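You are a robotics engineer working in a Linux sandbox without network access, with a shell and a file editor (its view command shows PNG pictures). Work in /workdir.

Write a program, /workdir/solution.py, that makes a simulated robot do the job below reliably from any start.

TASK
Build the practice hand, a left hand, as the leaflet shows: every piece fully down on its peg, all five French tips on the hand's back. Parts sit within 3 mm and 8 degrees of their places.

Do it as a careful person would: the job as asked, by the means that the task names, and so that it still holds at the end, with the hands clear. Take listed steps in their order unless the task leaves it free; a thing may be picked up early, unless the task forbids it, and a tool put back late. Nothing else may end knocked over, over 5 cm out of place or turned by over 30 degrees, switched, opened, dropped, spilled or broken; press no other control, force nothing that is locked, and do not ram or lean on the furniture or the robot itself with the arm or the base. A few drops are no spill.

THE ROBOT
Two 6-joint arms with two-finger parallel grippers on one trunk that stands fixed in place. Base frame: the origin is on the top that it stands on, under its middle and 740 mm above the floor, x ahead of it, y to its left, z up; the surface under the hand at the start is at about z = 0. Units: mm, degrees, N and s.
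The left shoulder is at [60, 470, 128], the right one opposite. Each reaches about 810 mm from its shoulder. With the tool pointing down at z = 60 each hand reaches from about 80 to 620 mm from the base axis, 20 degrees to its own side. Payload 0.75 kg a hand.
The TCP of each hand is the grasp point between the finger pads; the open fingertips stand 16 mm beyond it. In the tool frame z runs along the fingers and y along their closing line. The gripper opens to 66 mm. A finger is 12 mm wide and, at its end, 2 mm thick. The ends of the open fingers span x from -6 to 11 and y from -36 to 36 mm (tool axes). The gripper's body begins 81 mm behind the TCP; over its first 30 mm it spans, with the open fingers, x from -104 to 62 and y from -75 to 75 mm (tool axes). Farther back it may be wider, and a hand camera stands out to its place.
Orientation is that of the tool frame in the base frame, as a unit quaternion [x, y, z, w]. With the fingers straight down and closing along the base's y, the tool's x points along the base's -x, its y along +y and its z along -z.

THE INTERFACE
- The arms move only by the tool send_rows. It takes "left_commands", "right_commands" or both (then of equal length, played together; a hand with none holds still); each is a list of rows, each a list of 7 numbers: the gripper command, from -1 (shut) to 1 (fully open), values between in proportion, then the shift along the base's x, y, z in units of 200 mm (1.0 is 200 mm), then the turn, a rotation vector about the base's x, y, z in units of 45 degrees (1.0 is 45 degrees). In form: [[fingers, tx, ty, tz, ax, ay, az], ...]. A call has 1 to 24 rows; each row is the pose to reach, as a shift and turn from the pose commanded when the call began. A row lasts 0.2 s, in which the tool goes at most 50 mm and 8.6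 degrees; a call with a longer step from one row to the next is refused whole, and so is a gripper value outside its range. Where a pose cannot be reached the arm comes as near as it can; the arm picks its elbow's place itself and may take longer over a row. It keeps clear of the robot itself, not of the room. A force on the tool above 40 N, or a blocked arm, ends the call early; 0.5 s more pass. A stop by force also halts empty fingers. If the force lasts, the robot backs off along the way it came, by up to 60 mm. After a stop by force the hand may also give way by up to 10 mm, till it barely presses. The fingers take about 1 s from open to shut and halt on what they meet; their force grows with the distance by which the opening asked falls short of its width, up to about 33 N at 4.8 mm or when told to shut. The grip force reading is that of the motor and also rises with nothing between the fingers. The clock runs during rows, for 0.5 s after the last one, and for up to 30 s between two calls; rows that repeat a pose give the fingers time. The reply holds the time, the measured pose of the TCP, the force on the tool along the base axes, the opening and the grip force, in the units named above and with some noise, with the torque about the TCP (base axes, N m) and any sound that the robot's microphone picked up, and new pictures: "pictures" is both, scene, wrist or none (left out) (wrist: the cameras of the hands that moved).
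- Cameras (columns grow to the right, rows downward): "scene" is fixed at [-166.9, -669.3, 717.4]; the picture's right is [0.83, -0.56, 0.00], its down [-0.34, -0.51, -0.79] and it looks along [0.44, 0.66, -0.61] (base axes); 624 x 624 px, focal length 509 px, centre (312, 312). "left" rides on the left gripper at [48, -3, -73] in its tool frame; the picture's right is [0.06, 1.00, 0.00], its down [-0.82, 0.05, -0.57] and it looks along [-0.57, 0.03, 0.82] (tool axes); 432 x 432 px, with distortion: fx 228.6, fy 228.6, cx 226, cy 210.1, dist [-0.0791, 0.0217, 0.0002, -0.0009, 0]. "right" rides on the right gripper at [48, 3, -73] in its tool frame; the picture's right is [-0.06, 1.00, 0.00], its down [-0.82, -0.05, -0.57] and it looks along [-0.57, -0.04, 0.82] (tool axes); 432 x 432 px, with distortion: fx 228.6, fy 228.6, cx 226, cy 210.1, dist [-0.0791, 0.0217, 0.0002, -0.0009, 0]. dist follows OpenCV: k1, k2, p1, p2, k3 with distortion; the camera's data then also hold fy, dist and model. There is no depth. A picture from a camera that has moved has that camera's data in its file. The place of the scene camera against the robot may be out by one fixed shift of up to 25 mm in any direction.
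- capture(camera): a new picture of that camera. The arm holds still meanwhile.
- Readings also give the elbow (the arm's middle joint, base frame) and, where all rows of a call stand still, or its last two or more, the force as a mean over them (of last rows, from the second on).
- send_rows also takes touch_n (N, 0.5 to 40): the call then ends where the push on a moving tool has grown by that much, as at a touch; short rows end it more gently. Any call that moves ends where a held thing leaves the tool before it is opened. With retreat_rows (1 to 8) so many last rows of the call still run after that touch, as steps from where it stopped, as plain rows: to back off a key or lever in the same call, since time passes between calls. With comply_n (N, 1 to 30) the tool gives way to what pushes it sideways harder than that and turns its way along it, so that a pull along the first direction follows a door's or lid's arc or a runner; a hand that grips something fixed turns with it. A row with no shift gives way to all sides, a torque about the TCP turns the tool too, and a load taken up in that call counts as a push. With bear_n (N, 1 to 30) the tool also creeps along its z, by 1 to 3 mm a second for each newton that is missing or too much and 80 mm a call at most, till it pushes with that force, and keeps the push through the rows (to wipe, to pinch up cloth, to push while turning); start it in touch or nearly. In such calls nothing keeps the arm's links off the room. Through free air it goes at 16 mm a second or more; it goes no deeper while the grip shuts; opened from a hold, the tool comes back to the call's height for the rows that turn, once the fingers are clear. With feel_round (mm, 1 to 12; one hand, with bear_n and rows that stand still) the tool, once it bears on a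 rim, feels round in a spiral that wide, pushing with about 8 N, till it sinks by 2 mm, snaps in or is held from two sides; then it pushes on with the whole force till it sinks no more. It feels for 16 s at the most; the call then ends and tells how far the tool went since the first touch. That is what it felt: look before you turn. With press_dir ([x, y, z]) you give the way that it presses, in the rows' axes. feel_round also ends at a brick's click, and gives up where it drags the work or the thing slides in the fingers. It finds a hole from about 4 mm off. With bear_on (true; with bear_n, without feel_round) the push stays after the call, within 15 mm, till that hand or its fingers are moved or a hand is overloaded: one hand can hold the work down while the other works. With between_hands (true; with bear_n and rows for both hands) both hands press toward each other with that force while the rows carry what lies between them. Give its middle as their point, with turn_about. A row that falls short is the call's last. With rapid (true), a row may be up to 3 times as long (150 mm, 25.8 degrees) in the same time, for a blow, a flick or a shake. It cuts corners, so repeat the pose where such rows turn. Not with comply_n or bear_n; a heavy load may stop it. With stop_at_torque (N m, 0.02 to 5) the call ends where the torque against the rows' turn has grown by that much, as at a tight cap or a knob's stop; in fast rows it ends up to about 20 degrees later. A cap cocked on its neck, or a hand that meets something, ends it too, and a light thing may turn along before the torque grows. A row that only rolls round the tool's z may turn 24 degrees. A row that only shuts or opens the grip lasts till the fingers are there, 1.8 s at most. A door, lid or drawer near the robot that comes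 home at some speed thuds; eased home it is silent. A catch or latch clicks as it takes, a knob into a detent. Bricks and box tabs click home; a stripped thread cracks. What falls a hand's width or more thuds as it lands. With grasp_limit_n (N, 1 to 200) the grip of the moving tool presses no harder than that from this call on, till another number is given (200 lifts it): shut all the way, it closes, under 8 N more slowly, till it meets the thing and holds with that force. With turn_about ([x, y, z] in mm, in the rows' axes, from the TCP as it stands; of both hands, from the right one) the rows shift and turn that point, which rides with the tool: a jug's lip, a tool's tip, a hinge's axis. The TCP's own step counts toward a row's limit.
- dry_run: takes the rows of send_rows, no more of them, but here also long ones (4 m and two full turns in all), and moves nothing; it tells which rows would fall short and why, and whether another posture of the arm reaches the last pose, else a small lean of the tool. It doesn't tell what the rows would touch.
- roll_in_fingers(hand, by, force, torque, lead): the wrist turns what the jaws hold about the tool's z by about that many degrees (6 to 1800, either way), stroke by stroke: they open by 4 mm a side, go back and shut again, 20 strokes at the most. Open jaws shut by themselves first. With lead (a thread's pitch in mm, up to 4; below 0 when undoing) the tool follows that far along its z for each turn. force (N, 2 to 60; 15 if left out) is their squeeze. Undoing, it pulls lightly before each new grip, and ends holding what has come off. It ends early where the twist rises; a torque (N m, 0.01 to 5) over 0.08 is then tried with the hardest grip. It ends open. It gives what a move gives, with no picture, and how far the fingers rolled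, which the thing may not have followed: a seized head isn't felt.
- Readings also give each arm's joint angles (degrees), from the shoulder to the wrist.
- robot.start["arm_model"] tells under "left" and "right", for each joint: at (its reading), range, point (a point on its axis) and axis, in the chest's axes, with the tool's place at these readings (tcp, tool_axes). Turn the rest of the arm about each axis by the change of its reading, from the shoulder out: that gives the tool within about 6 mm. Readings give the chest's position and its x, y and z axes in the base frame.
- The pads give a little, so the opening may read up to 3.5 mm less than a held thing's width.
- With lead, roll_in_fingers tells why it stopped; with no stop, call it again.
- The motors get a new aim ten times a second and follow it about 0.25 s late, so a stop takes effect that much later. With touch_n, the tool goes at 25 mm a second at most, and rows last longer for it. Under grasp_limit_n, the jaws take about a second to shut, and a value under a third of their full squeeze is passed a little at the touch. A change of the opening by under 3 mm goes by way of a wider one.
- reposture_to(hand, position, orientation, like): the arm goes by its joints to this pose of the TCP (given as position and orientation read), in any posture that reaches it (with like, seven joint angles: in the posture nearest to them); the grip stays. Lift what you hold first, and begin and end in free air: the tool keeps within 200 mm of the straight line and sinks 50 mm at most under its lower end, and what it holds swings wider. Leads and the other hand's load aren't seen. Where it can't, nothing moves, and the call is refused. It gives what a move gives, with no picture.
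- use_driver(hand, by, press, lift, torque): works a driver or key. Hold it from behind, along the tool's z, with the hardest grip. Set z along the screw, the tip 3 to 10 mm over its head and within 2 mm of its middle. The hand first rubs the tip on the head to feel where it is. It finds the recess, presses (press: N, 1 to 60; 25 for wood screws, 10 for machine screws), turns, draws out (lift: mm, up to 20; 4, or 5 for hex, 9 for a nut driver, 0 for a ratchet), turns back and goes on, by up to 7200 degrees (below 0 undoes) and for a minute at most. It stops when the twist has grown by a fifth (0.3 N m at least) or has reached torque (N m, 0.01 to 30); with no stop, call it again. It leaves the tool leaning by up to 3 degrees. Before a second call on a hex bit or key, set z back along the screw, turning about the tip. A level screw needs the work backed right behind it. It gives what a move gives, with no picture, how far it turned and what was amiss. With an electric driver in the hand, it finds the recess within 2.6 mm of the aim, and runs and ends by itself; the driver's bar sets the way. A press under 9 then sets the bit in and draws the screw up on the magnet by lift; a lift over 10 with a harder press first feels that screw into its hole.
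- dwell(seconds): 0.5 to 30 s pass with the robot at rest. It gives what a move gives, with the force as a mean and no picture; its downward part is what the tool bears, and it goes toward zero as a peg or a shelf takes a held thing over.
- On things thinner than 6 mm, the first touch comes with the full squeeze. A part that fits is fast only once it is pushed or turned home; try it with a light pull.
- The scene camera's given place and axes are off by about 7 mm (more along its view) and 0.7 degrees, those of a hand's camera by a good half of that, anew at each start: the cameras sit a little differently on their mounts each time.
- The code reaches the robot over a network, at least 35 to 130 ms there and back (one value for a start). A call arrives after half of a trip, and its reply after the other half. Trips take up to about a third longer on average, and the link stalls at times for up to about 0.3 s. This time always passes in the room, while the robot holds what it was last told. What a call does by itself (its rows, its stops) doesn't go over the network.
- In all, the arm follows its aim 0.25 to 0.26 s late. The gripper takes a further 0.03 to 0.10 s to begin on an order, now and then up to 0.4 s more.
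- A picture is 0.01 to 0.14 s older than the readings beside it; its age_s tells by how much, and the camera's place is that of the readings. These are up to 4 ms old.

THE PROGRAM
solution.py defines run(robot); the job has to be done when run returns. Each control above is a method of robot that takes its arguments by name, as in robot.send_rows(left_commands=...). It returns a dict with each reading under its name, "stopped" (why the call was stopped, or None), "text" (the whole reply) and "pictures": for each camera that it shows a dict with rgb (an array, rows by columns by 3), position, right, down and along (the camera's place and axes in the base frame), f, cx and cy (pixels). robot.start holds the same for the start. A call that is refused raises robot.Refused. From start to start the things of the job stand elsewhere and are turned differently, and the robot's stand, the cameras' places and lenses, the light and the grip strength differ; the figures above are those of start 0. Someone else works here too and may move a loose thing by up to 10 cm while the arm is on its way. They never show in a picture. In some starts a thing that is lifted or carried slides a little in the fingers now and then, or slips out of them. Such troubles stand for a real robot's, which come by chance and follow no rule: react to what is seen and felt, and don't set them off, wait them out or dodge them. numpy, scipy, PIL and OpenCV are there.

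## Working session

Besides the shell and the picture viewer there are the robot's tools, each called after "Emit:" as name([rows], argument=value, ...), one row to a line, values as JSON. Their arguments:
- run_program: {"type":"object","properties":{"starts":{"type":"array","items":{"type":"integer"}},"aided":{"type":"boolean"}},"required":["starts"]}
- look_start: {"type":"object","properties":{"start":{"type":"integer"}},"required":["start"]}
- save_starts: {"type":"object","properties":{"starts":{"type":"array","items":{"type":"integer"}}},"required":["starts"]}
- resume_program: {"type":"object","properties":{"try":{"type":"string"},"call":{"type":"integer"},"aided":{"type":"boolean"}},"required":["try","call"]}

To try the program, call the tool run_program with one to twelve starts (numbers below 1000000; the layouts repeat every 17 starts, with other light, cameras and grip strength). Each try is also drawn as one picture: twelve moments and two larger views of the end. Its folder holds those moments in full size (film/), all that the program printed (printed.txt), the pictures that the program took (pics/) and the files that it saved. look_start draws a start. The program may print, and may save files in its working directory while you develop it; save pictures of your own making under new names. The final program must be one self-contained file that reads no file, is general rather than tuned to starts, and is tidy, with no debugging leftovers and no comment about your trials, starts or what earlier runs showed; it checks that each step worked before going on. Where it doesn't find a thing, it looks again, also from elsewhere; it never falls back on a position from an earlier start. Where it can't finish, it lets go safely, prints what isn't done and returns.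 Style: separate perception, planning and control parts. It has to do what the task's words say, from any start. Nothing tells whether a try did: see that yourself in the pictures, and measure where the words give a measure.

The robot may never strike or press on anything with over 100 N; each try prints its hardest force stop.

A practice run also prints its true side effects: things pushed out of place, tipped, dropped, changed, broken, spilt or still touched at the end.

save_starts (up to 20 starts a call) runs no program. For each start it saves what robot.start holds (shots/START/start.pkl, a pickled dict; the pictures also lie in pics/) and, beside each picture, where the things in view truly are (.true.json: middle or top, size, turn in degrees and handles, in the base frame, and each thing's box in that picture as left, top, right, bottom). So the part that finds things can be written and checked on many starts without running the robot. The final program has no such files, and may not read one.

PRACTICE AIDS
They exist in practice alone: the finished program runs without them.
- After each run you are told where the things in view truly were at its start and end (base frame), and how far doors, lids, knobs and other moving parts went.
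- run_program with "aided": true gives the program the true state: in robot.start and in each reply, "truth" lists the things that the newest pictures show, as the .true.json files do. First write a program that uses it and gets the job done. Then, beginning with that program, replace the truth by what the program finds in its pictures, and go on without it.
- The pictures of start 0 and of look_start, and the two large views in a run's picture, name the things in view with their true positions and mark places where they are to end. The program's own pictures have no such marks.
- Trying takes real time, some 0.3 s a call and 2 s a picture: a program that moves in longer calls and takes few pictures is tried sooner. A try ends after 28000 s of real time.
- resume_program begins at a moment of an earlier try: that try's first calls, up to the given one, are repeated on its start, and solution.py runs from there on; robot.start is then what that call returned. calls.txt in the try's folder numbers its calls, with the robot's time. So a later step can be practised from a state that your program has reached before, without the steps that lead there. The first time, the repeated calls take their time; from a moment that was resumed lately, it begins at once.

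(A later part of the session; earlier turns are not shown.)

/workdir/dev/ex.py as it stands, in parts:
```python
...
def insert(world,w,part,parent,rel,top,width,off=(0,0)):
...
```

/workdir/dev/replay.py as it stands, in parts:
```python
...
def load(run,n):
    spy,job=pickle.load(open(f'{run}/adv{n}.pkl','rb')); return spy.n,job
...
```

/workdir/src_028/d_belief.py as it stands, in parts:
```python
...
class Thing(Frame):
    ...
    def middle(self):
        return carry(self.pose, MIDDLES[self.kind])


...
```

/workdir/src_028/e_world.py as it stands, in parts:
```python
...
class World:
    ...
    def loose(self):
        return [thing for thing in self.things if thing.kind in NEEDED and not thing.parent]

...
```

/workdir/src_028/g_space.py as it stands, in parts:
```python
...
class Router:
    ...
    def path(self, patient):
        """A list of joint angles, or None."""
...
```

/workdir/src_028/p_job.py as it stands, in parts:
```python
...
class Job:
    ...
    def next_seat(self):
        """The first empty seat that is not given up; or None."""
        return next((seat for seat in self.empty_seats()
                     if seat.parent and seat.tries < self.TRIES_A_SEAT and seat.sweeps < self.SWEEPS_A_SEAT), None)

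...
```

Emit:
run_program(starts=[102,103,106,107,109,110,111,112,113,114,115,118], aided=true)

```text
start 102: the program ran to its end; ended at 1376 s after 675 calls; force stops 0; side effects: none; picture: runs/028_start102/film.png
truly, at the start (base frame, mm): wrist piece middle [278.0, -154.0, 37.0], turned 104.0 degrees; gold cuff middle [110.0, -168.0, 12.0], turned 102.0 degrees; palm piece middle [438.0, -290.0, 14.0], turned -91.0 degrees; long finger joint middle [133.0, 217.0, 30.0], turned -114.0 degrees; short finger joint middle [103.0, 144.0, 22.0], turned -138.0 degrees; fingertip middle [129.0, 0.0, 22.0], turned -22.0 degrees; long finger joint middle [277.0, 123.0, 30.0], turned 0.0 degrees; short finger joint middle [77.0, 274.0, 22.0], turned -171.0 degrees; fingertip middle [136.0, -73.0, 22.0], turned -47.0 degrees; long finger joint middle [204.0, 371.0, 24.0], turned -155.0 degrees; short finger joint middle [64.0, 118.0, 22.0], turned 24.0 degrees; fingertip middle [251.0, 392.0, 16.0], turned 44.0 degrees; long finger joint middle [298.0, 344.0, 9.0], turned -1.0 degrees; short finger joint middle [36.0, 170.0, 16.0], turned -162.0 degrees; fingertip middle [188.0, -46.0, 22.0], turned 23.0 degrees; thumb joint middle [176.0, 21.0, 26.0], turned -127.0 degrees
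truly, at the end (base frame, mm): wrist piece middle [275.0, -10.0, 55.0], turned 90.0 degrees; gold cuff middle [274.0, -10.0, 30.0], turned 89.0 degrees; palm piece middle [-8.0, -111.0, 14.0], turned 73.0 degrees; long finger joint middle [133.0, 217.0, 30.0], turned -114.0 degrees; short finger joint middle [103.0, 144.0, 22.0], turned -138.0 degrees; fingertip middle [129.0, 0.0, 22.0], turned -22.0 degrees; long finger joint middle [277.0, 123.0, 30.0], turned 0.0 degrees; short finger joint middle [77.0, 274.0, 22.0], turned -171.0 degrees; fingertip middle [136.0, -73.0, 22.0], turned -47.0 degrees; long finger joint middle [204.0, 371.0, 24.0], turned -155.0 degrees; short finger joint middle [64.0, 118.0, 22.0], turned 24.0 degrees; fingertip middle [251.0, 392.0, 16.0], turned 44.0 degrees; long finger joint middle [298.0, 344.0, 9.0], turned -1.0 degrees; short finger joint middle [36.0, 170.0, 16.0], turned -162.0 degrees; fingertip middle [188.0, -46.0, 22.0], turned 23.0 degrees; thumb joint middle [176.0, 21.0, 26.0], turned -127.0 degrees
palm: the right arm was stopped: stopped in row 22 (right hand): the held thing left the tool; the commanded pose is now the measured one
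palm: the palm hangs too heavily on this grasp
palm: the palm hangs too heavily on this grasp
palm: the left arm fell short
palm: the palm hangs too heavily on this grasp
palm: the palm hangs too heavily on this grasp
palm: the palm hangs too heavily on this grasp
palm: the palm hangs too heavily on this grasp
palm: the palm hangs too heavily on this grasp
palm: the palm hangs too heavily on this grasp
palm: the left arm fell short
palm: the palm hangs too heavily on this grasp
palm: the palm hangs too heavily on this grasp
palm: the palm hangs too heavily on this grasp
palm: the palm is no longer there
palm: the palm hangs too heavily on this grasp
palm: the palm hangs too heavily on this grasp
palm: the palm hangs too heavily on this grasp
palm: the palm hangs too heavily on this grasp
palm: the palm hangs too heavily on this grasp
palm: the palm hangs too heavily on this grasp
Not done: the palm is not on; the thumb joint is not on; the little finger's long joint is not on; the ring finger's long joint is not on; the middle finger's long joint is not on; the index finger's long joint is not on; the little finger's short joint is not on; the ring finger's short joint is not on; the middle finger's short joint is not on; the index finger's short joint is not on; the thumb tip is not on; the little fingertip is not on; the ring fingertip is not on; the middle fingertip is not on; the index fingertip is not on
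cpu 216

start 103: the program ran to its end; ended at 1995 s after 1130 calls; force stops 0; side effects: none; picture: runs/028_start103/film.png
truly, at the start (base frame, mm): wrist piece middle [300.0, -127.0, 37.0], turned -87.0 degrees; gold cuff middle [217.0, -206.0, 12.0], turned -101.0 degrees; palm piece middle [325.0, -252.0, 56.0], turned -90.0 degrees; long finger joint middle [415.0, 187.0, 30.0], turned 5.0 degrees; short finger joint middle [315.0, 171.0, 22.0], turned 175.0 degrees; fingertip middle [167.0, 125.0, 22.0], turned 135.0 degrees; long finger joint middle [120.0, 171.0, 30.0], turned 70.0 degrees; short finger joint middle [446.0, 315.0, 16.0], turned -177.0 degrees; fingertip middle [376.0, 127.0, 22.0], turned -96.0 degrees; long finger joint middle [178.0, -54.0, 30.0], turned 151.0 degrees; short finger joint middle [197.0, -96.0, 22.0], turned -128.0 degrees; fingertip middle [187.0, 78.0, 22.0], turned 114.0 degrees; long finger joint middle [113.0, 249.0, 30.0], turned -131.0 degrees; short finger joint middle [451.0, 352.0, 8.0], turned -91.0 degrees; fingertip middle [334.0, 309.0, 22.0], turned -97.0 degrees; thumb joint middle [139.0, -121.0, 26.0], turned -43.0 degrees
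truly, at the end (base frame, mm): wrist piece middle [325.0, 40.0, 55.0], turned -89.0 degrees; gold cuff middle [326.0, 41.0, 30.0], turned -89.0 degrees; palm piece middle [325.0, 30.0, 118.0], turned -90.0 degrees; long finger joint middle [325.0, 79.0, 165.0], turned -92.0 degrees; short finger joint middle [325.0, 84.0, 193.0], turned -93.0 degrees; fingertip middle [325.0, 87.0, 214.0], turned -93.0 degrees; long finger joint middle [325.0, 29.0, 179.0], turned -89.0 degrees; short finger joint middle [325.0, 55.0, 204.0], turned 93.0 degrees; fingertip middle [325.0, 55.0, 224.0], turned -86.0 degrees; long finger joint middle [325.0, 53.0, 175.0], turned 90.0 degrees; short finger joint middle [325.0, 28.0, 208.0], turned -93.0 degrees; fingertip middle [325.0, 27.0, 228.0], turned -92.0 degrees; long finger joint middle [325.0, 4.0, 174.0], turned 89.0 degrees; short finger joint middle [325.0, 1.0, 203.0], turned -91.0 degrees; fingertip middle [325.0, -2.0, 223.0], turned -90.0 degrees; thumb joint middle [325.0, -23.0, 130.0], turned -90.0 degrees
index finger's short joint: the short joint sits badly in the jaws
Not done: the thumb tip is not on
cpu 207

start 106: the program ran to its end; ended at 1866 s after 1131 calls; force stops 0; side effects: none; picture: runs/028_start106/film.png
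truly, at the start (base frame, mm): wrist piece middle [262.0, -62.0, 37.0], turned 35.0 degrees; gold cuff middle [163.0, -215.0, 12.0], turned -173.0 degrees; palm piece middle [326.0, -195.0, 56.0], turned 98.0 degrees; long finger joint middle [209.0, 355.0, 24.0], turned -85.0 degrees; short finger joint middle [208.0, 285.0, 22.0], turned -110.0 degrees; fingertip middle [382.0, 104.0, 22.0], turned 49.0 degrees; long finger joint middle [465.0, -119.0, 30.0], turned 41.0 degrees; short finger joint middle [403.0, 270.0, 22.0], turned 172.0 degrees; fingertip middle [279.0, 304.0, 22.0], turned 151.0 degrees; long finger joint middle [189.0, -81.0, 30.0], turned 30.0 degrees; short finger joint middle [204.0, 63.0, 22.0], turned 161.0 degrees; fingertip middle [276.0, -144.0, 22.0], turned 27.0 degrees; long finger joint middle [365.0, 277.0, 30.0], turned 0.0 degrees; short finger joint middle [400.0, 381.0, 16.0], turned 160.0 degrees; fingertip middle [452.0, 215.0, 22.0], turned -68.0 degrees; thumb joint middle [280.0, 57.0, 26.0], turned 74.0 degrees
truly, at the end (base frame, mm): wrist piece middle [375.0, -10.0, 55.0], turned 91.0 degrees; gold cuff middle [376.0, -9.0, 30.0], turned -91.0 degrees; palm piece middle [376.0, -19.0, 118.0], turned -88.0 degrees; long finger joint middle [377.0, -45.0, 174.0], turned 91.0 degrees; short finger joint middle [377.0, -49.0, 203.0], turned 90.0 degrees; fingertip middle [375.0, 6.0, 224.0], turned -90.0 degrees; long finger joint middle [373.0, 29.0, 165.0], turned -89.0 degrees; short finger joint middle [375.0, 5.0, 204.0], turned -88.0 degrees; fingertip middle [372.0, 38.0, 213.0], turned -93.0 degrees; long finger joint middle [376.0, -21.0, 179.0], turned -90.0 degrees; short finger joint middle [376.0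, -21.0, 208.0], turned -90.0 degrees; fingertip middle [377.0, -51.0, 223.0], turned -90.0 degrees; long finger joint middle [375.0, 4.0, 175.0], turned 93.0 degrees; short finger joint middle [373.0, 35.0, 193.0], turned -91.0 degrees; fingertip middle [375.0, -22.0, 228.0], turned -88.0 degrees; thumb joint middle [378.0, -73.0, 130.0], turned -88.0 degrees
The practice hand is built.
cpu 187

start 107: the program ran to its end; ended at 1754 s after 940 calls; force stops 0; side effects: none; picture: runs/028_start107/film.png
truly, at the start (base frame, mm): wrist piece middle [280.0, -128.0, 37.0], turned -121.0 degrees; gold cuff middle [58.0, -240.0, 12.0], turned 159.0 degrees; palm piece middle [351.0, -292.0, 56.0], turned 136.0 degrees; long finger joint middle [270.0, 124.0, 30.0], turned -39.0 degrees; short finger joint middle [177.0, -51.0, 22.0], turned -26.0 degrees; fingertip middle [102.0, 24.0, 22.0], turned 29.0 degrees; long finger joint middle [172.0, 261.0, 30.0], turned -26.0 degrees; short finger joint middle [182.0, 76.0, 22.0], turned 106.0 degrees; fingertip middle [82.0, -16.0, 22.0], turned 53.0 degrees; long finger joint middle [208.0, 344.0, 9.0], turned -176.0 degrees; short finger joint middle [349.0, 354.0, 16.0], turned 80.0 degrees; fingertip middle [101.0, 152.0, 22.0], turned 29.0 degrees; long finger joint middle [104.0, 211.0, 30.0], turned 141.0 degrees; short finger joint middle [181.0, -159.0, 22.0], turned -142.0 degrees; fingertip middle [180.0, -100.0, 22.0], turned 69.0 degrees; thumb joint middle [193.0, 134.0, 26.0], turned 70.0 degrees
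truly, at the end (base frame, mm): wrist piece middle [275.0, -10.0, 55.0], turned -89.0 degrees; gold cuff middle [275.0, -9.0, 30.0], turned 90.0 degrees; palm piece middle [275.0, -20.0, 118.0], turned -87.0 degrees; long finger joint middle [273.0, 29.0, 165.0], turned -88.0 degrees; short finger joint middle [276.0, -22.0, 208.0], turned -86.0 degrees; fingertip middle [276.0, -51.0, 223.0], turned -92.0 degrees; long finger joint middle [276.0, -21.0, 179.0], turned 95.0 degrees; short finger joint middle [273.0, 34.0, 193.0], turned 90.0 degrees; fingertip middle [274.0, 6.0, 224.0], turned -93.0 degrees; long finger joint middle [277.0, -46.0, 174.0], turned -90.0 degrees; short finger joint middle [277.0, -49.0, 203.0], turned -92.0 degrees; fingertip middle [276.0, -22.0, 228.0], turned -87.0 degrees; long finger joint middle [274.0, 3.0, 175.0], turned -90.0 degrees; short finger joint middle [274.0, 5.0, 204.0], turned 89.0 degrees; fingertip middle [272.0, 38.0, 214.0], turned -91.0 degrees; thumb joint middle [278.0, -73.0, 130.0], turned -87.0 degrees
index finger's long joint: the long joint is no longer there
The practice hand is built.
cpu 191

start 109: the program ran to its end; ended at 1890 s after 1017 calls; force stops 0; side effects: none; picture: runs/028_start109/film.png
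truly, at the start (base frame, mm): wrist piece middle [300.0, -135.0, 37.0], turned -133.0 degrees; gold cuff middle [181.0, -314.0, 12.0], turned 169.0 degrees; palm piece middle [329.0, -275.0, 56.0], turned -15.0 degrees; long finger joint middle [163.0, 19.0, 30.0], turned 77.0 degrees; short finger joint middle [277.0, 143.0, 22.0], turned -57.0 degrees; fingertip middle [136.0, 186.0, 22.0], turned -71.0 degrees; long finger joint middle [250.0, 238.0, 30.0], turned -35.0 degrees; short finger joint middle [142.0, 349.0, 8.0], turned 8.0 degrees; fingertip middle [102.0, 248.0, 22.0], turned -109.0 degrees; long finger joint middle [461.0, 329.0, 24.0], turned 89.0 degrees; short finger joint middle [261.0, 394.0, 16.0], turned 124.0 degrees; fingertip middle [87.0, -47.0, 22.0], turned -9.0 degrees; long finger joint middle [230.0, -187.0, 30.0], turned -162.0 degrees; short finger joint middle [63.0, 236.0, 22.0], turned 27.0 degrees; thumb joint middle [186.0, 117.0, 26.0], turned 157.0 degrees; thumb tip middle [173.0, -161.0, 24.0], turned 49.0 degrees
truly, at the end (base frame, mm): wrist piece middle [275.0, -10.0, 55.0], turned -90.0 degrees; gold cuff middle [275.0, -9.0, 30.0], turned -90.0 degrees; palm piece middle [275.0, -19.0, 118.0], turned -90.0 degrees; long finger joint middle [275.0, -20.0, 180.0], turned 90.0 degrees; short finger joint middle [275.0, 34.0, 193.0], turned -89.0 degrees; fingertip middle [274.0, 6.0, 224.0], turned -88.0 degrees; long finger joint middle [275.0, 4.0, 175.0], turned -89.0 degrees; short finger joint middle [275.0, -49.0, 203.0], turned 90.0 degrees; fingertip middle [275.0, -21.0, 228.0], turned -91.0 degrees; long finger joint middle [275.0, 29.0, 165.0], turned -90.0 degrees; short finger joint middle [275.0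, -21.0, 208.0], turned -90.0 degrees; fingertip middle [275.0, 38.0, 214.0], turned -89.0 degrees; long finger joint middle [275.0, -45.0, 174.0], turned -90.0 degrees; short finger joint middle [275.0, 5.0, 204.0], turned -89.0 degrees; fingertip middle [275.0, -51.0, 223.0], turned -90.0 degrees; thumb joint middle [275.0, -73.0, 130.0], turned -91.0 degrees
index fingertip: the left arm finds no way
The practice hand is built.
cpu 195

start 110: the program ran to its end; ended at 1813 s after 1075 calls; force stops 0; side effects: none; picture: runs/028_start110/film.png
truly, at the start (base frame, mm): wrist piece middle [267.0, -31.0, 37.0], turned -67.0 degrees; gold cuff middle [377.0, -112.0, 12.0], turned -47.0 degrees; palm piece middle [409.0, -187.0, 56.0], turned 180.0 degrees; long finger joint middle [381.0, 246.0, 30.0], turned 32.0 degrees; short finger joint middle [176.0, 367.0, 22.0], turned 179.0 degrees; fingertip middle [320.0, 282.0, 22.0], turned -62.0 degrees; long finger joint middle [400.0, 360.0, 30.0], turned -100.0 degrees; short finger joint middle [191.0, 246.0, 22.0], turned -141.0 degrees; fingertip middle [468.0, 360.0, 22.0], turned 19.0 degrees; long finger joint middle [84.0, 323.0, 24.0], turned 116.0 degrees; fingertip middle [496.0, 304.0, 8.0], turned 78.0 degrees; long finger joint middle [309.0, 153.0, 30.0], turned -117.0 degrees; short finger joint middle [209.0, 338.0, 22.0], turned 27.0 degrees; fingertip middle [138.0, 182.0, 8.0], turned -90.0 degrees; thumb joint middle [204.0, 141.0, 26.0], turned 98.0 degrees; pink towel middle [362.0, -429.0, 27.0], its own corners [[310.0, -337.0, 3.0], [399.0, -432.0, 3.0], [282.0, -516.0, 6.0], [418.0, -316.0, 3.0]], 21% lying open
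truly, at the end (base frame, mm): wrist piece middle [375.0, 40.0, 55.0], turned -89.0 degrees; gold cuff middle [375.0, 41.0, 30.0], turned 90.0 degrees; palm piece middle [375.0, 30.0, 118.0], turned -88.0 degrees; long finger joint middle [376.0, 29.0, 179.0], turned 92.0 degrees; short finger joint middle [377.0, 0.0, 203.0], turned -89.0 degrees; fingertip middle [374.0, 56.0, 224.0], turned -89.0 degrees; long finger joint middle [375.0, 54.0, 175.0], turned -89.0 degrees; short finger joint middle [375.0, 55.0, 204.0], turned 91.0 degrees; fingertip middle [373.0, 88.0, 213.0], turned -86.0 degrees; long finger joint middle [377.0, 4.0, 174.0], turned 91.0 degrees; short finger joint middle [373.0, 84.0, 193.0], turned 93.0 degrees; fingertip middle [376.0, -2.0, 223.0], turned -89.0 degrees; long finger joint middle [374.0, 79.0, 165.0], turned 92.0 degrees; short finger joint middle [375.0, 29.0, 208.0], turned 92.0 degrees; fingertip middle [375.0, 28.0, 228.0], turned -88.0 degrees; thumb joint middle [378.0, -23.0, 130.0], turned -88.0 degrees
index finger's long joint: the long joint sits badly in the jaws
little finger's short joint: the jaws did not get round the short joint
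little finger's short joint: the jaws did not get round the short joint
The practice hand is built.
cpu 150

start 111: the program ran to its end; ended at 1730 s after 978 calls; force stops 0; side effects: none; picture: runs/028_start111/film.png
truly, at the start (base frame, mm): wrist piece middle [308.0, -123.0, 37.0], turned 78.0 degrees; gold cuff middle [130.0, -157.0, 12.0], turned -25.0 degrees; palm piece middle [353.0, -247.0, 56.0], turned 103.0 degrees; long finger joint middle [345.0, 346.0, 9.0], turned 11.0 degrees; short finger joint middle [269.0, 228.0, 22.0], turned -23.0 degrees; fingertip middle [296.0, 131.0, 22.0], turned 131.0 degrees; long finger joint middle [250.0, 184.0, 30.0], turned -87.0 degrees; short finger joint middle [119.0, 364.0, 16.0], turned 69.0 degrees; fingertip middle [197.0, 145.0, 22.0], turned 113.0 degrees; long finger joint middle [397.0, -123.0, 30.0], turned 51.0 degrees; short finger joint middle [468.0, 318.0, 16.0], turned 139.0 degrees; fingertip middle [301.0, 84.0, 22.0], turned -175.0 degrees; long finger joint middle [153.0, 161.0, 30.0], turned -170.0 degrees; short finger joint middle [416.0, 229.0, 22.0], turned -114.0 degrees; fingertip middle [151.0, -28.0, 22.0], turned 171.0 degrees; thumb joint middle [226.0, -122.0, 26.0], turned -64.0 degrees
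truly, at the end (base frame, mm): wrist piece middle [325.0, -10.0, 55.0], turned 90.0 degrees; gold cuff middle [326.0, -8.0, 30.0], turned -90.0 degrees; palm piece middle [325.0, -20.0, 118.0], turned -90.0 degrees; long finger joint middle [325.0, -45.0, 174.0], turned 88.0 degrees; short finger joint middle [325.0, 35.0, 193.0], turned -88.0 degrees; fingertip middle [324.0, 38.0, 213.0], turned -88.0 degrees; long finger joint middle [325.0, -20.0, 180.0], turned 90.0 degrees; short finger joint middle [325.0, -49.0, 203.0], turned 88.0 degrees; fingertip middle [325.0, 6.0, 224.0], turned -84.0 degrees; long finger joint middle [325.0, 4.0, 175.0], turned -86.0 degrees; short finger joint middle [326.0, -21.0, 208.0], turned -91.0 degrees; fingertip middle [325.0, -52.0, 223.0], turned -93.0 degrees; long finger joint middle [325.0, 29.0, 165.0], turned 91.0 degrees; short finger joint middle [325.0, 5.0, 204.0], turned -87.0 degrees; fingertip middle [325.0, -21.0, 228.0], turned -91.0 degrees; thumb joint middle [325.0, -73.0, 130.0], turned -90.0 degrees
The practice hand is built.
cpu 173

start 112: the program ran to its end; ended at 2118 s after 1096 calls; force stops 0; side effects: none; picture: runs/028_start112/film.png
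truly, at the start (base frame, mm): wrist piece middle [220.0, -237.0, 37.0], turned -1.0 degrees; gold cuff middle [49.0, -137.0, 11.0], turned 172.0 degrees; palm piece middle [317.0, -258.0, 56.0], turned -132.0 degrees; long finger joint middle [191.0, 264.0, 30.0], turned 47.0 degrees; short finger joint middle [138.0, 243.0, 22.0], turned -169.0 degrees; fingertip middle [-2.0, 252.0, 16.0], turned -55.0 degrees; long finger joint middle [188.0, 61.0, 30.0], turned 47.0 degrees; short finger joint middle [141.0, 68.0, 22.0], turned 103.0 degrees; fingertip middle [94.0, 6.0, 22.0], turned -26.0 degrees; long finger joint middle [220.0, 345.0, 9.0], turned 12.0 degrees; short finger joint middle [85.0, -48.0, 22.0], turned 7.0 degrees; fingertip middle [257.0, 172.0, 22.0], turned 152.0 degrees; long finger joint middle [269.0, 218.0, 30.0], turned -6.0 degrees; short finger joint middle [216.0, 223.0, 22.0], turned -165.0 degrees; fingertip middle [321.0, 405.0, 16.0], turned -9.0 degrees; thumb joint middle [158.0, -195.0, 26.0], turned -147.0 degrees
truly, at the end (base frame, mm): wrist piece middle [275.0, -10.0, 55.0], turned 90.0 degrees; gold cuff middle [276.0, -9.0, 30.0], turned 90.0 degrees; palm piece middle [275.0, -20.0, 118.0], turned -91.0 degrees; long finger joint middle [275.0, -21.0, 179.0], turned -91.0 degrees; short finger joint middle [275.0, -49.0, 203.0], turned -95.0 degrees; fingertip middle [275.0, -23.0, 228.0], turned -88.0 degrees; long finger joint middle [276.0, 29.0, 165.0], turned 91.0 degrees; short finger joint middle [275.0, 5.0, 204.0], turned 87.0 degrees; fingertip middle [276.0, 38.0, 213.0], turned -88.0 degrees; long finger joint middle [275.0, -46.0, 174.0], turned -92.0 degrees; short finger joint middle [276.0,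 34.0, 193.0], turned -88.0 degrees; fingertip middle [275.0, 6.0, 224.0], turned -93.0 degrees; long finger joint middle [275.0, 3.0, 175.0], turned 89.0 degrees; short finger joint middle [275.0, -22.0, 208.0], turned -91.0 degrees; fingertip middle [275.0, -52.0, 223.0], turned -96.0 degrees; thumb joint middle [274.0, -73.0, 130.0], turned -91.0 degrees
thumb joint: the thumb joint is no longer there
Not done: the thumb tip is not on
cpu 197

start 113: the program ran to its end; ended at 1613 s after 915 calls; force stops 0; side effects: none; picture: runs/028_start113/film.png
truly, at the start (base frame, mm): wrist piece middle [255.0, -78.0, 37.0], turned -28.0 degrees; gold cuff middle [48.0, -117.0, 10.0], turned -143.0 degrees; palm piece middle [352.0, -241.0, 56.0], turned -143.0 degrees; long finger joint middle [190.0, 251.0, 30.0], turned -109.0 degrees; short finger joint middle [248.0, 274.0, 22.0], turned 76.0 degrees; fingertip middle [180.0, 196.0, 22.0], turned -12.0 degrees; long finger joint middle [343.0, 131.0, 30.0], turned 12.0 degrees; short finger joint middle [189.0, 92.0, 22.0], turned -138.0 degrees; fingertip middle [102.0, -51.0, 22.0], turned 34.0 degrees; long finger joint middle [275.0, 353.0, 30.0], turned -46.0 degrees; short finger joint middle [99.0, 166.0, 22.0], turned 119.0 degrees; fingertip middle [62.0, 161.0, 22.0], turned -82.0 degrees; long finger joint middle [351.0, 394.0, 9.0], turned -1.0 degrees; short finger joint middle [275.0, 165.0, 22.0], turned 38.0 degrees; fingertip middle [221.0, 360.0, 22.0], turned 6.0 degrees; thumb joint middle [171.0, -180.0, 26.0], turned -16.0 degrees
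truly, at the end (base frame, mm): wrist piece middle [275.0, 40.0, 55.0], turned -90.0 degrees; gold cuff middle [276.0, 41.0, 30.0], turned 88.0 degrees; palm piece middle [276.0, 30.0, 118.0], turned -90.0 degrees; long finger joint middle [276.0, 79.0, 165.0], turned -90.0 degrees; short finger joint middle [276.0, 55.0, 204.0], turned 93.0 degrees; fingertip middle [275.0, 28.0, 228.0], turned -91.0 degrees; long finger joint middle [276.0, 54.0, 175.0], turned 91.0 degrees; short finger joint middle [276.0, 1.0, 203.0], turned -91.0 degrees; fingertip middle [276.0, 88.0, 213.0], turned -92.0 degrees; long finger joint middle [276.0, 29.0, 179.0], turned 89.0 degrees; short finger joint middle [276.0, 28.0, 208.0], turned 89.0 degrees; fingertip middle [276.0, -1.0, 223.0], turned -90.0 degrees; long finger joint middle [276.0, 5.0, 174.0], turned -91.0 degrees; short finger joint middle [276.0, 85.0, 193.0], turned -90.0 degrees; fingertip middle [275.0, 56.0, 224.0], turned -86.0 degrees; thumb joint middle [276.0, -23.0, 130.0], turned 90.0 degrees
The practice hand is built.
cpu 166

start 114: the program ran to its end; ended at 1725 s after 1007 calls; force stops 0; side effects: none; picture: runs/028_start114/film.png
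truly, at the start (base frame, mm): wrist piece middle [269.0, -142.0, 37.0], turned -113.0 degrees; gold cuff middle [36.0, -237.0, 9.0], turned -69.0 degrees; palm piece middle [342.0, -287.0, 56.0], turned -123.0 degrees; long finger joint middle [389.0, 317.0, 24.0], turned 164.0 degrees; short finger joint middle [145.0, 348.0, 16.0], turned -12.0 degrees; fingertip middle [133.0, 58.0, 22.0], turned -180.0 degrees; long finger joint middle [190.0, 100.0, 30.0], turned -161.0 degrees; short finger joint middle [187.0, -120.0, 22.0], turned 75.0 degrees; fingertip middle [429.0, 261.0, 16.0], turned 160.0 degrees; long finger joint middle [359.0, 85.0, 30.0], turned 0.0 degrees; short finger joint middle [291.0, 353.0, 16.0], turned 130.0 degrees; fingertip middle [134.0, -73.0, 22.0], turned -128.0 degrees; long finger joint middle [370.0, 387.0, 24.0], turned -165.0 degrees; short finger joint middle [69.0, 212.0, 22.0], turned -57.0 degrees; fingertip middle [176.0, 186.0, 22.0], turned 34.0 degrees; thumb joint middle [183.0, -59.0, 26.0], turned -140.0 degrees
truly, at the end (base frame, mm): wrist piece middle [275.0, -10.0, 55.0], turned -91.0 degrees; gold cuff middle [275.0, -10.0, 30.0], turned -90.0 degrees; palm piece middle [275.0, -20.0, 118.0], turned -92.0 degrees; long finger joint middle [275.0, -21.0, 180.0], turned -91.0 degrees; short finger joint middle [276.0, 34.0, 193.0], turned 84.0 degrees; fingertip middle [274.0, -22.0, 228.0], turned -91.0 degrees; long finger joint middle [274.0, -46.0, 174.0], turned -91.0 degrees; short finger joint middle [276.0, 5.0, 204.0], turned 90.0 degrees; fingertip middle [276.0, 38.0, 213.0], turned -97.0 degrees; long finger joint middle [276.0, 29.0, 165.0], turned -93.0 degrees; short finger joint middle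 [274.0, -50.0, 203.0], turned -90.0 degrees; fingertip middle [275.0, 6.0, 224.0], turned -91.0 degrees; long finger joint middle [275.0, 4.0, 175.0], turned 89.0 degrees; short finger joint middle [274.0, -21.0, 208.0], turned 89.0 degrees; fingertip middle [273.0, -52.0, 223.0], turned -90.0 degrees; thumb joint middle [273.0, -73.0, 130.0], turned 88.0 degrees
little finger's short joint: the jaws did not get round the short joint
ring fingertip: the left arm fell short
The practice hand is built.
cpu 177

start 115: the program ran to its end; ended at 1744 s after 1063 calls; force stops 0; side effects: none; picture: runs/028_start115/film.png
truly, at the start (base frame, mm): wrist piece middle [305.0, -124.0, 37.0], turned 95.0 degrees; gold cuff middle [171.0, -262.0, 12.0], turned 68.0 degrees; palm piece middle [405.0, -294.0, 56.0], turned 105.0 degrees; long finger joint middle [226.0, 213.0, 30.0], turned -134.0 degrees; short finger joint middle [270.0, 365.0, 16.0], turned -151.0 degrees; fingertip middle [384.0, 148.0, 22.0], turned -114.0 degrees; long finger joint middle [457.0, 270.0, 30.0], turned 40.0 degrees; short finger joint middle [408.0, 81.0, 22.0], turned -118.0 degrees; fingertip middle [92.0, 311.0, 16.0], turned -153.0 degrees; long finger joint middle [203.0, 269.0, 30.0], turned -138.0 degrees; short finger joint middle [236.0, 4.0, 22.0], turned -78.0 degrees; fingertip middle [217.0, -123.0, 22.0], turned 155.0 degrees; long finger joint middle [199.0, 95.0, 30.0], turned -109.0 degrees; short finger joint middle [193.0, 51.0, 22.0], turned -170.0 degrees; fingertip middle [481.0, 370.0, 16.0], turned -80.0 degrees; thumb joint middle [131.0, 122.0, 11.0], turned -90.0 degrees
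truly, at the end (base frame, mm): wrist piece middle [375.0, -10.0, 55.0], turned 90.0 degrees; gold cuff middle [375.0, -10.0, 30.0], turned -91.0 degrees; palm piece middle [375.0, -20.0, 118.0], turned -88.0 degrees; long finger joint middle [376.0, -21.0, 180.0], turned 91.0 degrees; short finger joint middle [376.0, -49.0, 203.0], turned -88.0 degrees; fingertip middle [373.0, 38.0, 213.0], turned -92.0 degrees; long finger joint middle [374.0, 29.0, 165.0], turned -89.0 degrees; short finger joint middle [375.0, 5.0, 204.0], turned -88.0 degrees; fingertip middle [375.0, -22.0, 228.0], turned -90.0 degrees; long finger joint middle [376.0, -46.0, 174.0], turned 92.0 degrees; short finger joint middle [376.0, -21.0, 208.0], turned -89.0 degrees; fingertip middle [375.0, 7.0, 224.0], turned -90.0 degrees; long finger joint middle [375.0, 4.0, 175.0], turned -88.0 degrees; short finger joint middle [374.0, 34.0, 193.0], turned 89.0 degrees; fingertip middle [376.0, -52.0, 223.0], turned -88.0 degrees; thumb joint middle [377.0, -73.0, 130.0], turned -88.0 degrees
middle fingertip: the left arm fell short
The practice hand is built.
cpu 163

start 118: the program ran to its end; ended at 1674 s after 973 calls; force stops 0; side effects: none; picture: runs/028_start118/film.png
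truly, at the start (base frame, mm): wrist piece middle [291.0, -137.0, 37.0], turned -11.0 degrees; gold cuff middle [153.0, -246.0, 11.0], turned -138.0 degrees; palm piece middle [420.0, -215.0, 56.0], turned -90.0 degrees; long finger joint middle [174.0, 192.0, 30.0], turned -79.0 degrees; short finger joint middle [202.0, 20.0, 22.0], turned 142.0 degrees; fingertip middle [351.0, 397.0, 16.0], turned -149.0 degrees; long finger joint middle [310.0, 214.0, 30.0], turned -89.0 degrees; short finger joint middle [370.0, 156.0, 22.0], turned -135.0 degrees; fingertip middle [280.0, 284.0, 22.0], turned -123.0 degrees; long finger joint middle [389.0, 267.0, 30.0], turned -132.0 degrees; short finger joint middle [348.0, 301.0, 22.0], turned -59.0 degrees; fingertip middle [259.0, 55.0, 22.0], turned -178.0 degrees; long finger joint middle [413.0, 178.0, 30.0], turned 88.0 degrees; short finger joint middle [310.0, -217.0, 22.0], turned -12.0 degrees; fingertip middle [378.0, -211.0, 22.0], turned -175.0 degrees; thumb joint middle [163.0, -130.0, 26.0], turned 175.0 degrees
truly, at the end (base frame, mm): wrist piece middle [375.0, -10.0, 55.0], turned 90.0 degrees; gold cuff middle [375.0, -9.0, 30.0], turned 89.0 degrees; palm piece middle [375.0, -20.0, 118.0], turned -90.0 degrees; long finger joint middle [375.0, -21.0, 179.0], turned -90.0 degrees; short finger joint middle [375.0, 5.0, 204.0], turned -87.0 degrees; fingertip middle [375.0, 6.0, 224.0], turned -87.0 degrees; long finger joint middle [375.0, 4.0, 175.0], turned 92.0 degrees; short finger joint middle [374.0, 35.0, 193.0], turned 90.0 degrees; fingertip middle [375.0, -51.0, 223.0], turned -90.0 degrees; long finger joint middle [375.0, -45.0, 174.0], turned -90.0 degrees; short finger joint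 middle [375.0, -22.0, 208.0], turned 90.0 degrees; fingertip middle [374.0, -22.0, 228.0], turned -92.0 degrees; long finger joint middle [375.0, 29.0, 165.0], turned 90.0 degrees; short finger joint middle [375.0, -49.0, 203.0], turned 90.0 degrees; fingertip middle [374.0, 39.0, 213.0], turned -90.0 degrees; thumb joint middle [376.0, -73.0, 130.0], turned -90.0 degrees
index finger's long joint: the long joint sits badly in the jaws
ring finger's short joint: the left arm finds no way
The practice hand is built.
cpu 147
```

```bash
cd /workdir; python dev/summ.py -b '028*' | cut -c1-200 | head -50; for s in 103 112; do echo == $s; grep -a -n -E 'thumb tip|NOPLAN|REVIEW|TWIST|MOVE' runs/028_start$s/full.txt | cut -c1-130 | tail -32; done
```

```text
028_start102 25 gates 2
  [31] palm palm  240 -261 21 False right 1.6  H(-0.6,-0.6,2.1,-0.0,-9.9,0.7) !STOP  22 (right hand): held thing left tool; commanded pose is now measured one !TROUBLE right arm was stopped:  22 (righ
  [37] palm palm  63 -155 19 False right 4.1  H(-0.2,-0.1,0.8,2.2,11.7,-2.8) !TROUBLE palm hangs too heavily on this grasp [ 118. -136. 38.]
  [42] palm palm  63 -155 19 False right 4.6  H(-0.9,0.0,0.6,-2.6,-13.7,-2.3) !TROUBLE palm hangs too heavily on this grasp [ 120. -136. 34.]
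  [47] palm palm  63 -155 19 False left 5.4  !short [-0. -2. 5. 0. -1. -1.] [ 69. 66. 24. 43. 94. -93.] clock: 499.1 !TROUBLE left arm fell short [ 143. -130. 62.]
  [48] palm palm  63 -155 19 False right 5.4  H(0.4,-0.1,0.6,0.8,15.9,-2.0) !TROUBLE palm hangs too heavily on this grasp [ 120. -160. 36.]
  [53] palm palm  62 -155 19 False right 5.4  H(0.0,0.1,1.5,2.7,11.9,-2.7) !TROUBLE palm hangs too heavily on this grasp [ 105. -114. 36.]
  [58] palm palm  62 -154 19 False right 5.5  H(-0.5,0.0,1.6,0.7,14.9,0.1) !TROUBLE palm hangs too heavily on this grasp [ 117. -185. 38.]
  [63] palm palm  61 -154 19 False right 5.6  H(-0.2,-0.2,-0.6,1.5,12.9,-2.0) !TROUBLE palm hangs too heavily on this grasp [ 116. -134. 36.]
  [68] palm palm  62 -152 19 False left 5.8  H(-0.9,0.1,1.3,2.5,8.7,-2.8) !TROUBLE palm hangs too heavily on this grasp [ 107. -114. 39.]
  [73] palm palm  62 -153 19 False right 5.8  H(-1.0,-0.1,1.2,-1.1,-14.8,-1.6) !TROUBLE palm hangs too heavily on this grasp [ 123. -156. 34.]
  [78] palm palm  62 -152 19 False left 5.7  !short [ 0. -2. 4. 0. -2. -1.] [71. 62. 27. 35. 92. 89.] clock: 833.3 !TROUBLE left arm fell short [ 145. -127. 62.]
  [79] palm palm  62 -152 19 False right 6.1  H(-0.0,-0.1,1.3,-2.2,-15.6,-1.7) !TROUBLE palm hangs too heavily on this grasp [ 117. -133. 34.]
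  [84] palm palm  60 -154 19 False right 3.5 False H(-1.6,-0.1,-0.1,-1.5,-13.4,-0.1) !TROUBLE palm hangs too heavily on this grasp [ 112. -135. 36.]
  [89] palm palm  60 -153 19 False left 6.4  H(0.9,-0.1,1.5,0.8,14.7,-1.9) !TROUBLE palm hangs too heavily on this grasp [ 117. -131. 34.]
  [94] palm palm  62 -151 19 False right 6.9  !TROUBLE palm is no longer there [ 147. -150. 63.]
  [97] palm palm  -10 -117 14 False right 4.8  H(0.3,-0.2,0.6,0.1,13.3,-0.6) !TROUBLE palm hangs too heavily on this grasp [ 45. -133. 24.]
  [102] palm palm  -10 -117 14 False right 5.1  H(0.4,-0.1,0.1,-0.8,-15.5,-0.4) !TROUBLE palm hangs too heavily on this grasp [ 50. -133. 21.]
  [107] palm palm  -9 -116 14 False right 3.8 False H(-0.9,-0.1,-0.0,0.1,-11.9,0.2) !TROUBLE palm hangs too heavily on this grasp [ 43. -130. 25.]
  [112] palm palm  -9 -115 14 False right 6.0  H(0.9,0.1,1.3,1.1,15.0,-0.5) !TROUBLE palm hangs too heavily on this grasp [ 49. -105. 27.]
  [117] palm palm  -9 -114 14 False right 6.3  H(0.2,-0.2,1.1,0.7,16.3,-0.3) !TROUBLE palm hangs too heavily on this grasp [ 48. -126. 26.]
  [122] palm palm  -9 -113 14 False right 6.4  H(0.8,-0.0,1.2,0.5,16.6,0.7) !TROUBLE palm hangs too heavily on this grasp [ 21. -169. 28.]
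  [127]!REVIEW 4 n=2 min 0.83
028_start103 19 gates 21
  [59] ring long long 176 -53 27  left 0.6 seat H(-0.9,-0.1,1.2,1.7,-0.0,6.1) g L(-0.2,-0.1,0.87)
  [114] middle short short 196 -95 19  left 1.0 seat g g g g L(0.1,1.1,0.85)
  [138] index short short 263 191 15 False left 2.4  !TROUBLE short joint sits badly in jaws [190. -5. 44.] D
  [204]!REVIEW 4 n=16 min 0.64
028_start106 21 gates 26
  [148] thumb tip thumb tip  199 -303 21  right 1.5 seat 5g L(-0.1,1.4,0.73)
  [225]!REVIEW 4 n=17 min 0.61
028_start107 21 gates 17
  [79] index long long 198 340 9 False left 2.0 False H(0.3,0.3,0.1,-2.2,-6.7,-1.6) D(0.4,2.8,2.1,0.8,0.1)
  [85] index long long 166 153 16 False left 1.7  !TROUBLE long joint is no longer there [186. 157. 36.]
  [205]!REVIEW 4 n=17 min 0.56
028_start109 23 gates 17
  [196] index fingertip fingertip  26 203 8 False left 3.0  !no way [113. 17. 115. -18. 83. -25.] [ 85. 67. 29. -54. 54. 74.] [23, -100] !TROUBLE left arm finds no way [ 16. 197. 42.] D
  [219]!REVIEW 4 n=17 min 0.67
028_start110 24 gates 19
  [83] index long long  82 323 20  left 1.8 seat !TROUBLE long joint sits badly in jaws [376. 14. 220.] D
  [101] little short short 175 367 19  left 0.6 seat !TROUBLE jaws did not get round short joint [179. 367. 37.]
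  [104] little short short 175 367 19  left 1.0 seat !TROUBLE jaws did not get round short joint [173. 366. 40.]
  [140] index short short 175 367 20  left 1.8 seat H(-0.4,-0.2,1.1,-0.4,7.8,-1.6) g L(0.3,0.9,0.82)
  [224]!REVIEW 4 n=17 min 0.65
028_start111 20 gates 20
  [72] middle long long 248 185 27  left 1.1 seat H(0.3,-0.0,-0.5,-3.6,0.8,-9.8) g L(0.0,-0.0,0.67)
  [208]!REVIEW 4 n=17 min 0.58
028_start112 21 gates 16
  [35] thumb thumb  160 -196 23  right 0.7 seat !TROUBLE thumb joint is no longer there [ 168. -190. 74.]
  [199]!REVIEW 4 n=16 min 0.63
== 103
3:[1] MOVE wrist piece wrist piece [ 299. -127.   30.] True right 0.5 seat
60:[12] MOVE cuff cuff [ 216. -206.   11.] True right 1.6 seat
132:[26] MOVE palm palm [ 324. -250.   52.] True right 1.2 seat
208:[37] MOVE thumb joint thumb joint [ 137. -121.   23.] True right 0.8 seat
263:[47]     thumb tip None 196 789 0.30
275:[48] MOVE little finger's long joint long joint [413. 189.  26.] True left 0.7 seat
339:[59] MOVE ring finger's long joint long joint [176. -53.  27.] True left 0.6 seat
403:[69]     thumb tip None 248 977 0.28
414:[70] MOVE middle finger's long joint long joint [118. 172.  27.] True left 0.8 seat
477:[80]     thumb tip None 160 1221 0.39
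487:[81] MOVE index finger's long joint long joint [111. 250.  27.] True left 1.0 seat
551:[92] MOVE little finger's short joint short joint [313. 173.  19.] True left 1.4 seat
618:[103] MOVE ring finger's short joint short joint [444. 317.  13.] True left 0.7 seat
688:[114] MOVE middle finger's short joint short joint [196. -95.  19.] True left 1.0 seat
866:[132] MOVE index finger's short joint short joint [445. 354.   8.] False left 0.5 False
916:[138] MOVE index finger's short joint short joint [263. 191.  15.] False left 2.4 True
967:[145] MOVE index finger's short joint short joint [264. 191.  19.] True left 2.0 seat
1050:[156] MOVE little fingertip fingertip [166. 127.  19.] True left 1.0 seat
1107:[167] MOVE ring fingertip fingertip [373. 129.  19.] True left 1.5 seat
1176:[179] MOVE middle fingertip fingertip [187.  80.  19.] True left 1.3 seat
1254:[191] MOVE index fingertip fingertip [330. 311.  19.] True left 2.1 seat
1335:[203]     ON? thumb tip 0.05
1336:[204] REVIEW 4 0.70 0.83 0.80 0.76 0.77 0.64 0.75 0.72 0.85 0.87 0.89 0.89 0.79 0.81 0.78 0.78
1337:[204] TWIST -0 -1 -0 -1 -0 0 -1 1 -1 1 -1 1 -2 3 -2 0
== 112
3:[1] MOVE wrist piece wrist piece [ 223. -237.   30.] True right 0.5 seat
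76:[12] MOVE cuff cuff [  51. -139.   10.] True right 1.1 seat
147:[24] MOVE palm palm [ 321. -257.   51.] True right 0.3 seat
218:[35] MOVE thumb joint thumb joint [ 160. -196.   23.] True right 0.7 seat
246:[38] MOVE thumb joint thumb joint [ 182. -132.   23.] True right 0.6 seat
316:[49] MOVE little finger's long joint long joint [189.  61.  27.] True left 1.0 seat
390:[60] MOVE ring finger's long joint long joint [269. 219.  27.] True left 0.7 seat
452:[71] MOVE middle finger's long joint long joint [191. 265.  27.] True left 1.1 seat
508:[81]     thumb tip 60 104 1819 0.32
509:[81]     thumb tip 330 280 1801 0.24
519:[82] MOVE index finger's long joint long joint [221. 343.   9.] False left 1.3 False
555:[87]     thumb tip 90 228 1919 0.17
556:[87]     thumb tip 150 404 1818 0.26
566:[88] MOVE index finger's long joint long joint [208. 100.  16.] False left 1.3 True
614:[94] MOVE index finger's long joint long joint [285. 240.  27.] True left 1.4 seat
678:[105] MOVE little finger's short joint short joint [ 86. -48.  19.] True left 1.2 seat
759:[116] MOVE ring finger's short joint short joint [142.  68.  19.] True left 0.5 seat
832:[127] MOVE middle finger's short joint short joint [216. 224.  19.] True left 0.9 seat
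894:[138] MOVE index finger's short joint short joint [138. 243.  19.] True left 1.3 seat
965:[149] MOVE little fingertip fingertip [94.  5. 19.] True left 1.4 seat
1021:[160] MOVE ring fingertip fingertip [258. 175.  19.] True left 0.9 seat
1083:[171] MOVE middle fingertip fingertip [ -3. 252.  12.] True left 2.0 seat
1142:[182] MOVE index fingertip fingertip [321. 405.  12.] True left 0.4 True
1181:[188] MOVE index fingertip fingertip [155.  31.  19.] True right 0.3 seat
1233:[198]     ON? thumb tip 0.05
1234:[199] REVIEW 4 0.73 0.76 0.81 0.83 0.69 0.74 0.74 0.63 0.83 0.88 0.87 0.89 0.83 0.82 0.76 0.81
1235:[199] TWIST -0 -1 -1 -0 1 0 0 -2 1 -0 1 -2 1 -4 2 -3
```

```bash
cd /workdir; sed -n 1040,1050p runs/028_start103/full.txt | cut -c1-140; echo; sed -n 955,965p runs/028_start112/full.txt | cut -c1-140; grep -a STATE runs/028_start103/full.txt | tr '\n' ';'; echo; grep -a STATE runs/028_start112/full.txt | tr '\n' ';'; cat > /tmp/t51.py <<'EOF'
import sys; sys.path.insert(0,'/workdir/dev')
from replay import *
for run in ('028_start103','028_start112'):
    for n in (1,13,14,15,16,17,18):
        c,job=load('/workdir/runs/'+run,n); seat=job.next_seat()
        print(run,n,seat.name,seat.tries,seat.sweeps,[(p.kind[:7],*p.middle.round().astype(int).tolist()) for p in job.world.loose() if n>1 or 'tip' in p.kind])
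EOF
python /tmp/t51.py | cut -c1-330; ls runs/028_start103 | grep -v -E '^(v|adv)[0-9]'; ls shots/1 shots/10
```

```text
[154]     seen  -0.3 -0.2 0.4 0.2 0.1 -1.6 0.94
[154]     left  -0.3 -0.2 0.4 0.2 0.1 -1.6 0.79 -3.7
[155]       seen 0.80 0.91
[155]     seen  -0.3 -0.3 0.4 -0.1 0.1 -0.1 0.89
[155] STATE 16 1239 742
[155] STATE 17 1349 794
[155] STATE 18 1467 846
[155] STATE 19 1587 899
[155]     as known 0.73
[155]     fingertip None 140 788 0.75
[156] MOVE little fingertip fingertip [166. 127.  19.] True left 1.0 seat

[147]     seen  0.4 -0.2 0.2 0.1 0.1 -0.5 0.90
[147]     left  0.4 -0.2 0.2 0.1 0.1 -0.5 0.80 0.6
[148]       seen 0.85 0.83
[148]     seen  0.3 -0.1 0.4 0.2 -0.1 -0.5 0.81
[148] STATE 17 1305 712
[148] STATE 18 1413 761
[148] STATE 19 1535 813
[148] STATE 20 1670 866
[148]     as known 0.67
[148]     fingertip None 336 1022 0.65
[149] MOVE little fingertip fingertip [94.  5. 19.] True left 1.4 seat
[0] STATE 1 90 49;[11] STATE 2 168 92;[25] STATE 3 251 147;[36] STATE 4 326 195;[47] STATE 5 393 237;[58] STATE 6 460 280;[69] STATE 7 542 330;[80] STATE 8 628 380;[91] STATE 9 707 426;[102] STATE 10 788 470;[113] STATE 11 868 518;[130] STATE 12 999 612;[131] STATE 13 1018 619;[137] STATE 14 1063 646;[144] STATE 15 1145 684;[155] STATE 16 1239 742;[155] STATE 17 1349 794;[155] STATE 18 1467 846;[155] STATE 19 1587 899;[166] STATE 20 1677 945;[178] STATE 21 1770 1002;[190] STATE 22 1872 1060;
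[0] STATE 1 102 50;[11] STATE 2 192 101;[23] STATE 3 284 157;[34] STATE 4 372 205;[36] STATE 5 415 218;[37] STATE 6 439 226;[48] STATE 7 509 270;[59] STATE 8 585 317;[70] STATE 9 672 362;[81] STATE 10 753 407;[87] STATE 11 812 436;[93] STATE 12 875 466;[104] STATE 13 957 511;[115] STATE 14 1041 563;[126] STATE 15 1121 611;[137] STATE 16 1209 658;[148] STATE 17 1305 712;[148] STATE 18 1413 761;[148] STATE 19 1535 813;[148] STATE 20 1670 866;[159] STATE 21 1753 910;[170] STATE 22 1838 958;[181] STATE 23 1920 1004;[187] STATE 24 1989 1037;028_start103 1 wrist piece 1 0 [('fingert', 444, 354, 7), ('fingert', 166, 127, 18), ('fingert', 373, 129, 18), ('fingert', 187, 80, 18), ('fingert', 331, 311, 18)]
028_start103 13 index finger's short joint 2 0 [('fingert', 166, 127, 19), ('fingert', 373, 129, 19), ('fingert', 187, 80, 19), ('fingert', 330, 311, 19), ('short j', 446, 354, 8)]
028_start103 14 index finger's short joint 3 0 [('fingert', 166, 127, 19), ('fingert', 373, 129, 19), ('fingert', 187, 80, 19), ('fingert', 330, 311, 19), ('short j', 263, 191, 15)]
028_start103 15 index finger's short joint 4 0 [('fingert', 166, 127, 19), ('fingert', 373, 129, 19), ('fingert', 187, 80, 19), ('fingert', 330, 311, 19), ('short j', 263, 191, 19)]
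028_start103 16 thumb tip 1 0 [('fingert', 166, 127, 19), ('fingert', 373, 129, 19), ('fingert', 187, 80, 19), ('fingert', 330, 311, 19)]
028_start103 17 thumb tip 2 1 [('fingert', 166, 127, 19), ('fingert', 373, 129, 19), ('fingert', 187, 80, 19), ('fingert', 330, 311, 19)]
028_start103 18 thumb tip 3 2 [('fingert', 166, 127, 19), ('fingert', 373, 129, 19), ('fingert', 187, 80, 19), ('fingert', 330, 311, 19)]
028_start112 1 wrist piece 1 0 [('fingert', 95, 5, 18), ('fingert', 258, 175, 18), ('fingert', -4, 251, 12), ('fingert', 321, 405, 12)]
028_start112 13 little finger's short joint 1 0 [('short j', 86, -49, 20), ('short j', 142, 68, 20), ('short j', 216, 224, 20), ('fingert', 94, 4, 19), ('short j', 138, 243, 20), ('fingert', 258, 174, 19), ('fingert', -5, 251, 14), ('fingert', 321, 405, 14)]
028_start112 14 ring finger's short joint 1 0 [('short j', 142, 68, 20), ('short j', 216, 224, 20), ('fingert', 94, 4, 19), ('short j', 138, 243, 20), ('fingert', 258, 174, 19), ('fingert', -5, 251, 14), ('fingert', 321, 405, 14)]
028_start112 15 middle finger's short joint 1 0 [('short j', 216, 224, 20), ('fingert', 94, 4, 19), ('short j', 138, 243, 20), ('fingert', 258, 174, 19), ('fingert', -5, 251, 14), ('fingert', 321, 405, 14)]
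028_start112 16 index finger's short joint 1 0 [('fingert', 94, 4, 19), ('short j', 138, 243, 20), ('fingert', 258, 174, 19), ('fingert', -5, 251, 14), ('fingert', 321, 405, 14)]
028_start112 17 thumb tip 1 0 [('fingert', 94, 4, 19), ('fingert', 258, 174, 19), ('fingert', -5, 251, 14), ('fingert', 321, 405, 14)]
028_start112 18 thumb tip 2 1 [('fingert', 94, 4, 19), ('fingert', 258, 174, 19), ('fingert', -4, 251, 14), ('fingert', 320, 405, 14)]
calls.txt
end.pkl
film
film.png
full.txt
pics
printed.txt
solution.py
shots/1:
pics
start.pkl

shots/10:
pics
start.pkl
```

```bash
cd /workdir; python - <<'EOF'
import json,glob,cv2,numpy as np
for s in (1,10):
    for f in glob.glob(f'shots/{s}/pics/*.true.json'):
        d=json.load(open(f)); d=d if isinstance(d,list) else d.get('things',d)
        print(s,f[-20:],[(t['name'],t.get('centre')) for t in d if 'thumb t' in t['name']])
ims=[cv2.imread(f'runs/028_start{s}/pics/000_scene.png') for s in (103,112)]
print([i is None for i in ims])
EOF
ls runs/028_start103/pics | head -8; ls runs/028_start103/film
```

```text
1 /000_scene.true.json []
1 /000_right.true.json []
1 s/000_left.true.json []
10 /000_scene.true.json []
10 /000_right.true.json []
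10 s/000_left.true.json []
[False, False]
000_left.json
000_left.png
000_right.json
000_right.png
000_scene.json
000_scene.png
004_scene.json
004_scene.png
00_0s.png
01_41s.png
02_90s.png
03_186s.png
04_293s.png
05_447s.png
06_653s.png
07_815s.png
08_1005s.png
09_1313s.png
10_1618s.png
11_1995s.png
```

```bash
cd /workdir; python - <<'EOF'
import cv2,numpy as np
ims=[cv2.imread(f'runs/028_start{s}/film/11_{t}s.png') for s,t in ((103,1995),(112,2118))]
print(ims[0].shape)
ims2=[cv2.imread(f'runs/028_start{s}/pics/004_scene.png') for s in (103,112)]
ims2=[cv2.imread(sorted(__import__('glob').glob(f'runs/028_start{s}/pics/*scene.png'))[1]) for s in (103,112)]
cv2.imwrite('/tmp/p.jpg',np.hstack([cv2.resize(i[130:480,150:600],None,fx=2,fy=2,interpolation=cv2.INTER_CUBIC) for i in ims2]))
EOF
```

```text
(400, 640, 3)
```

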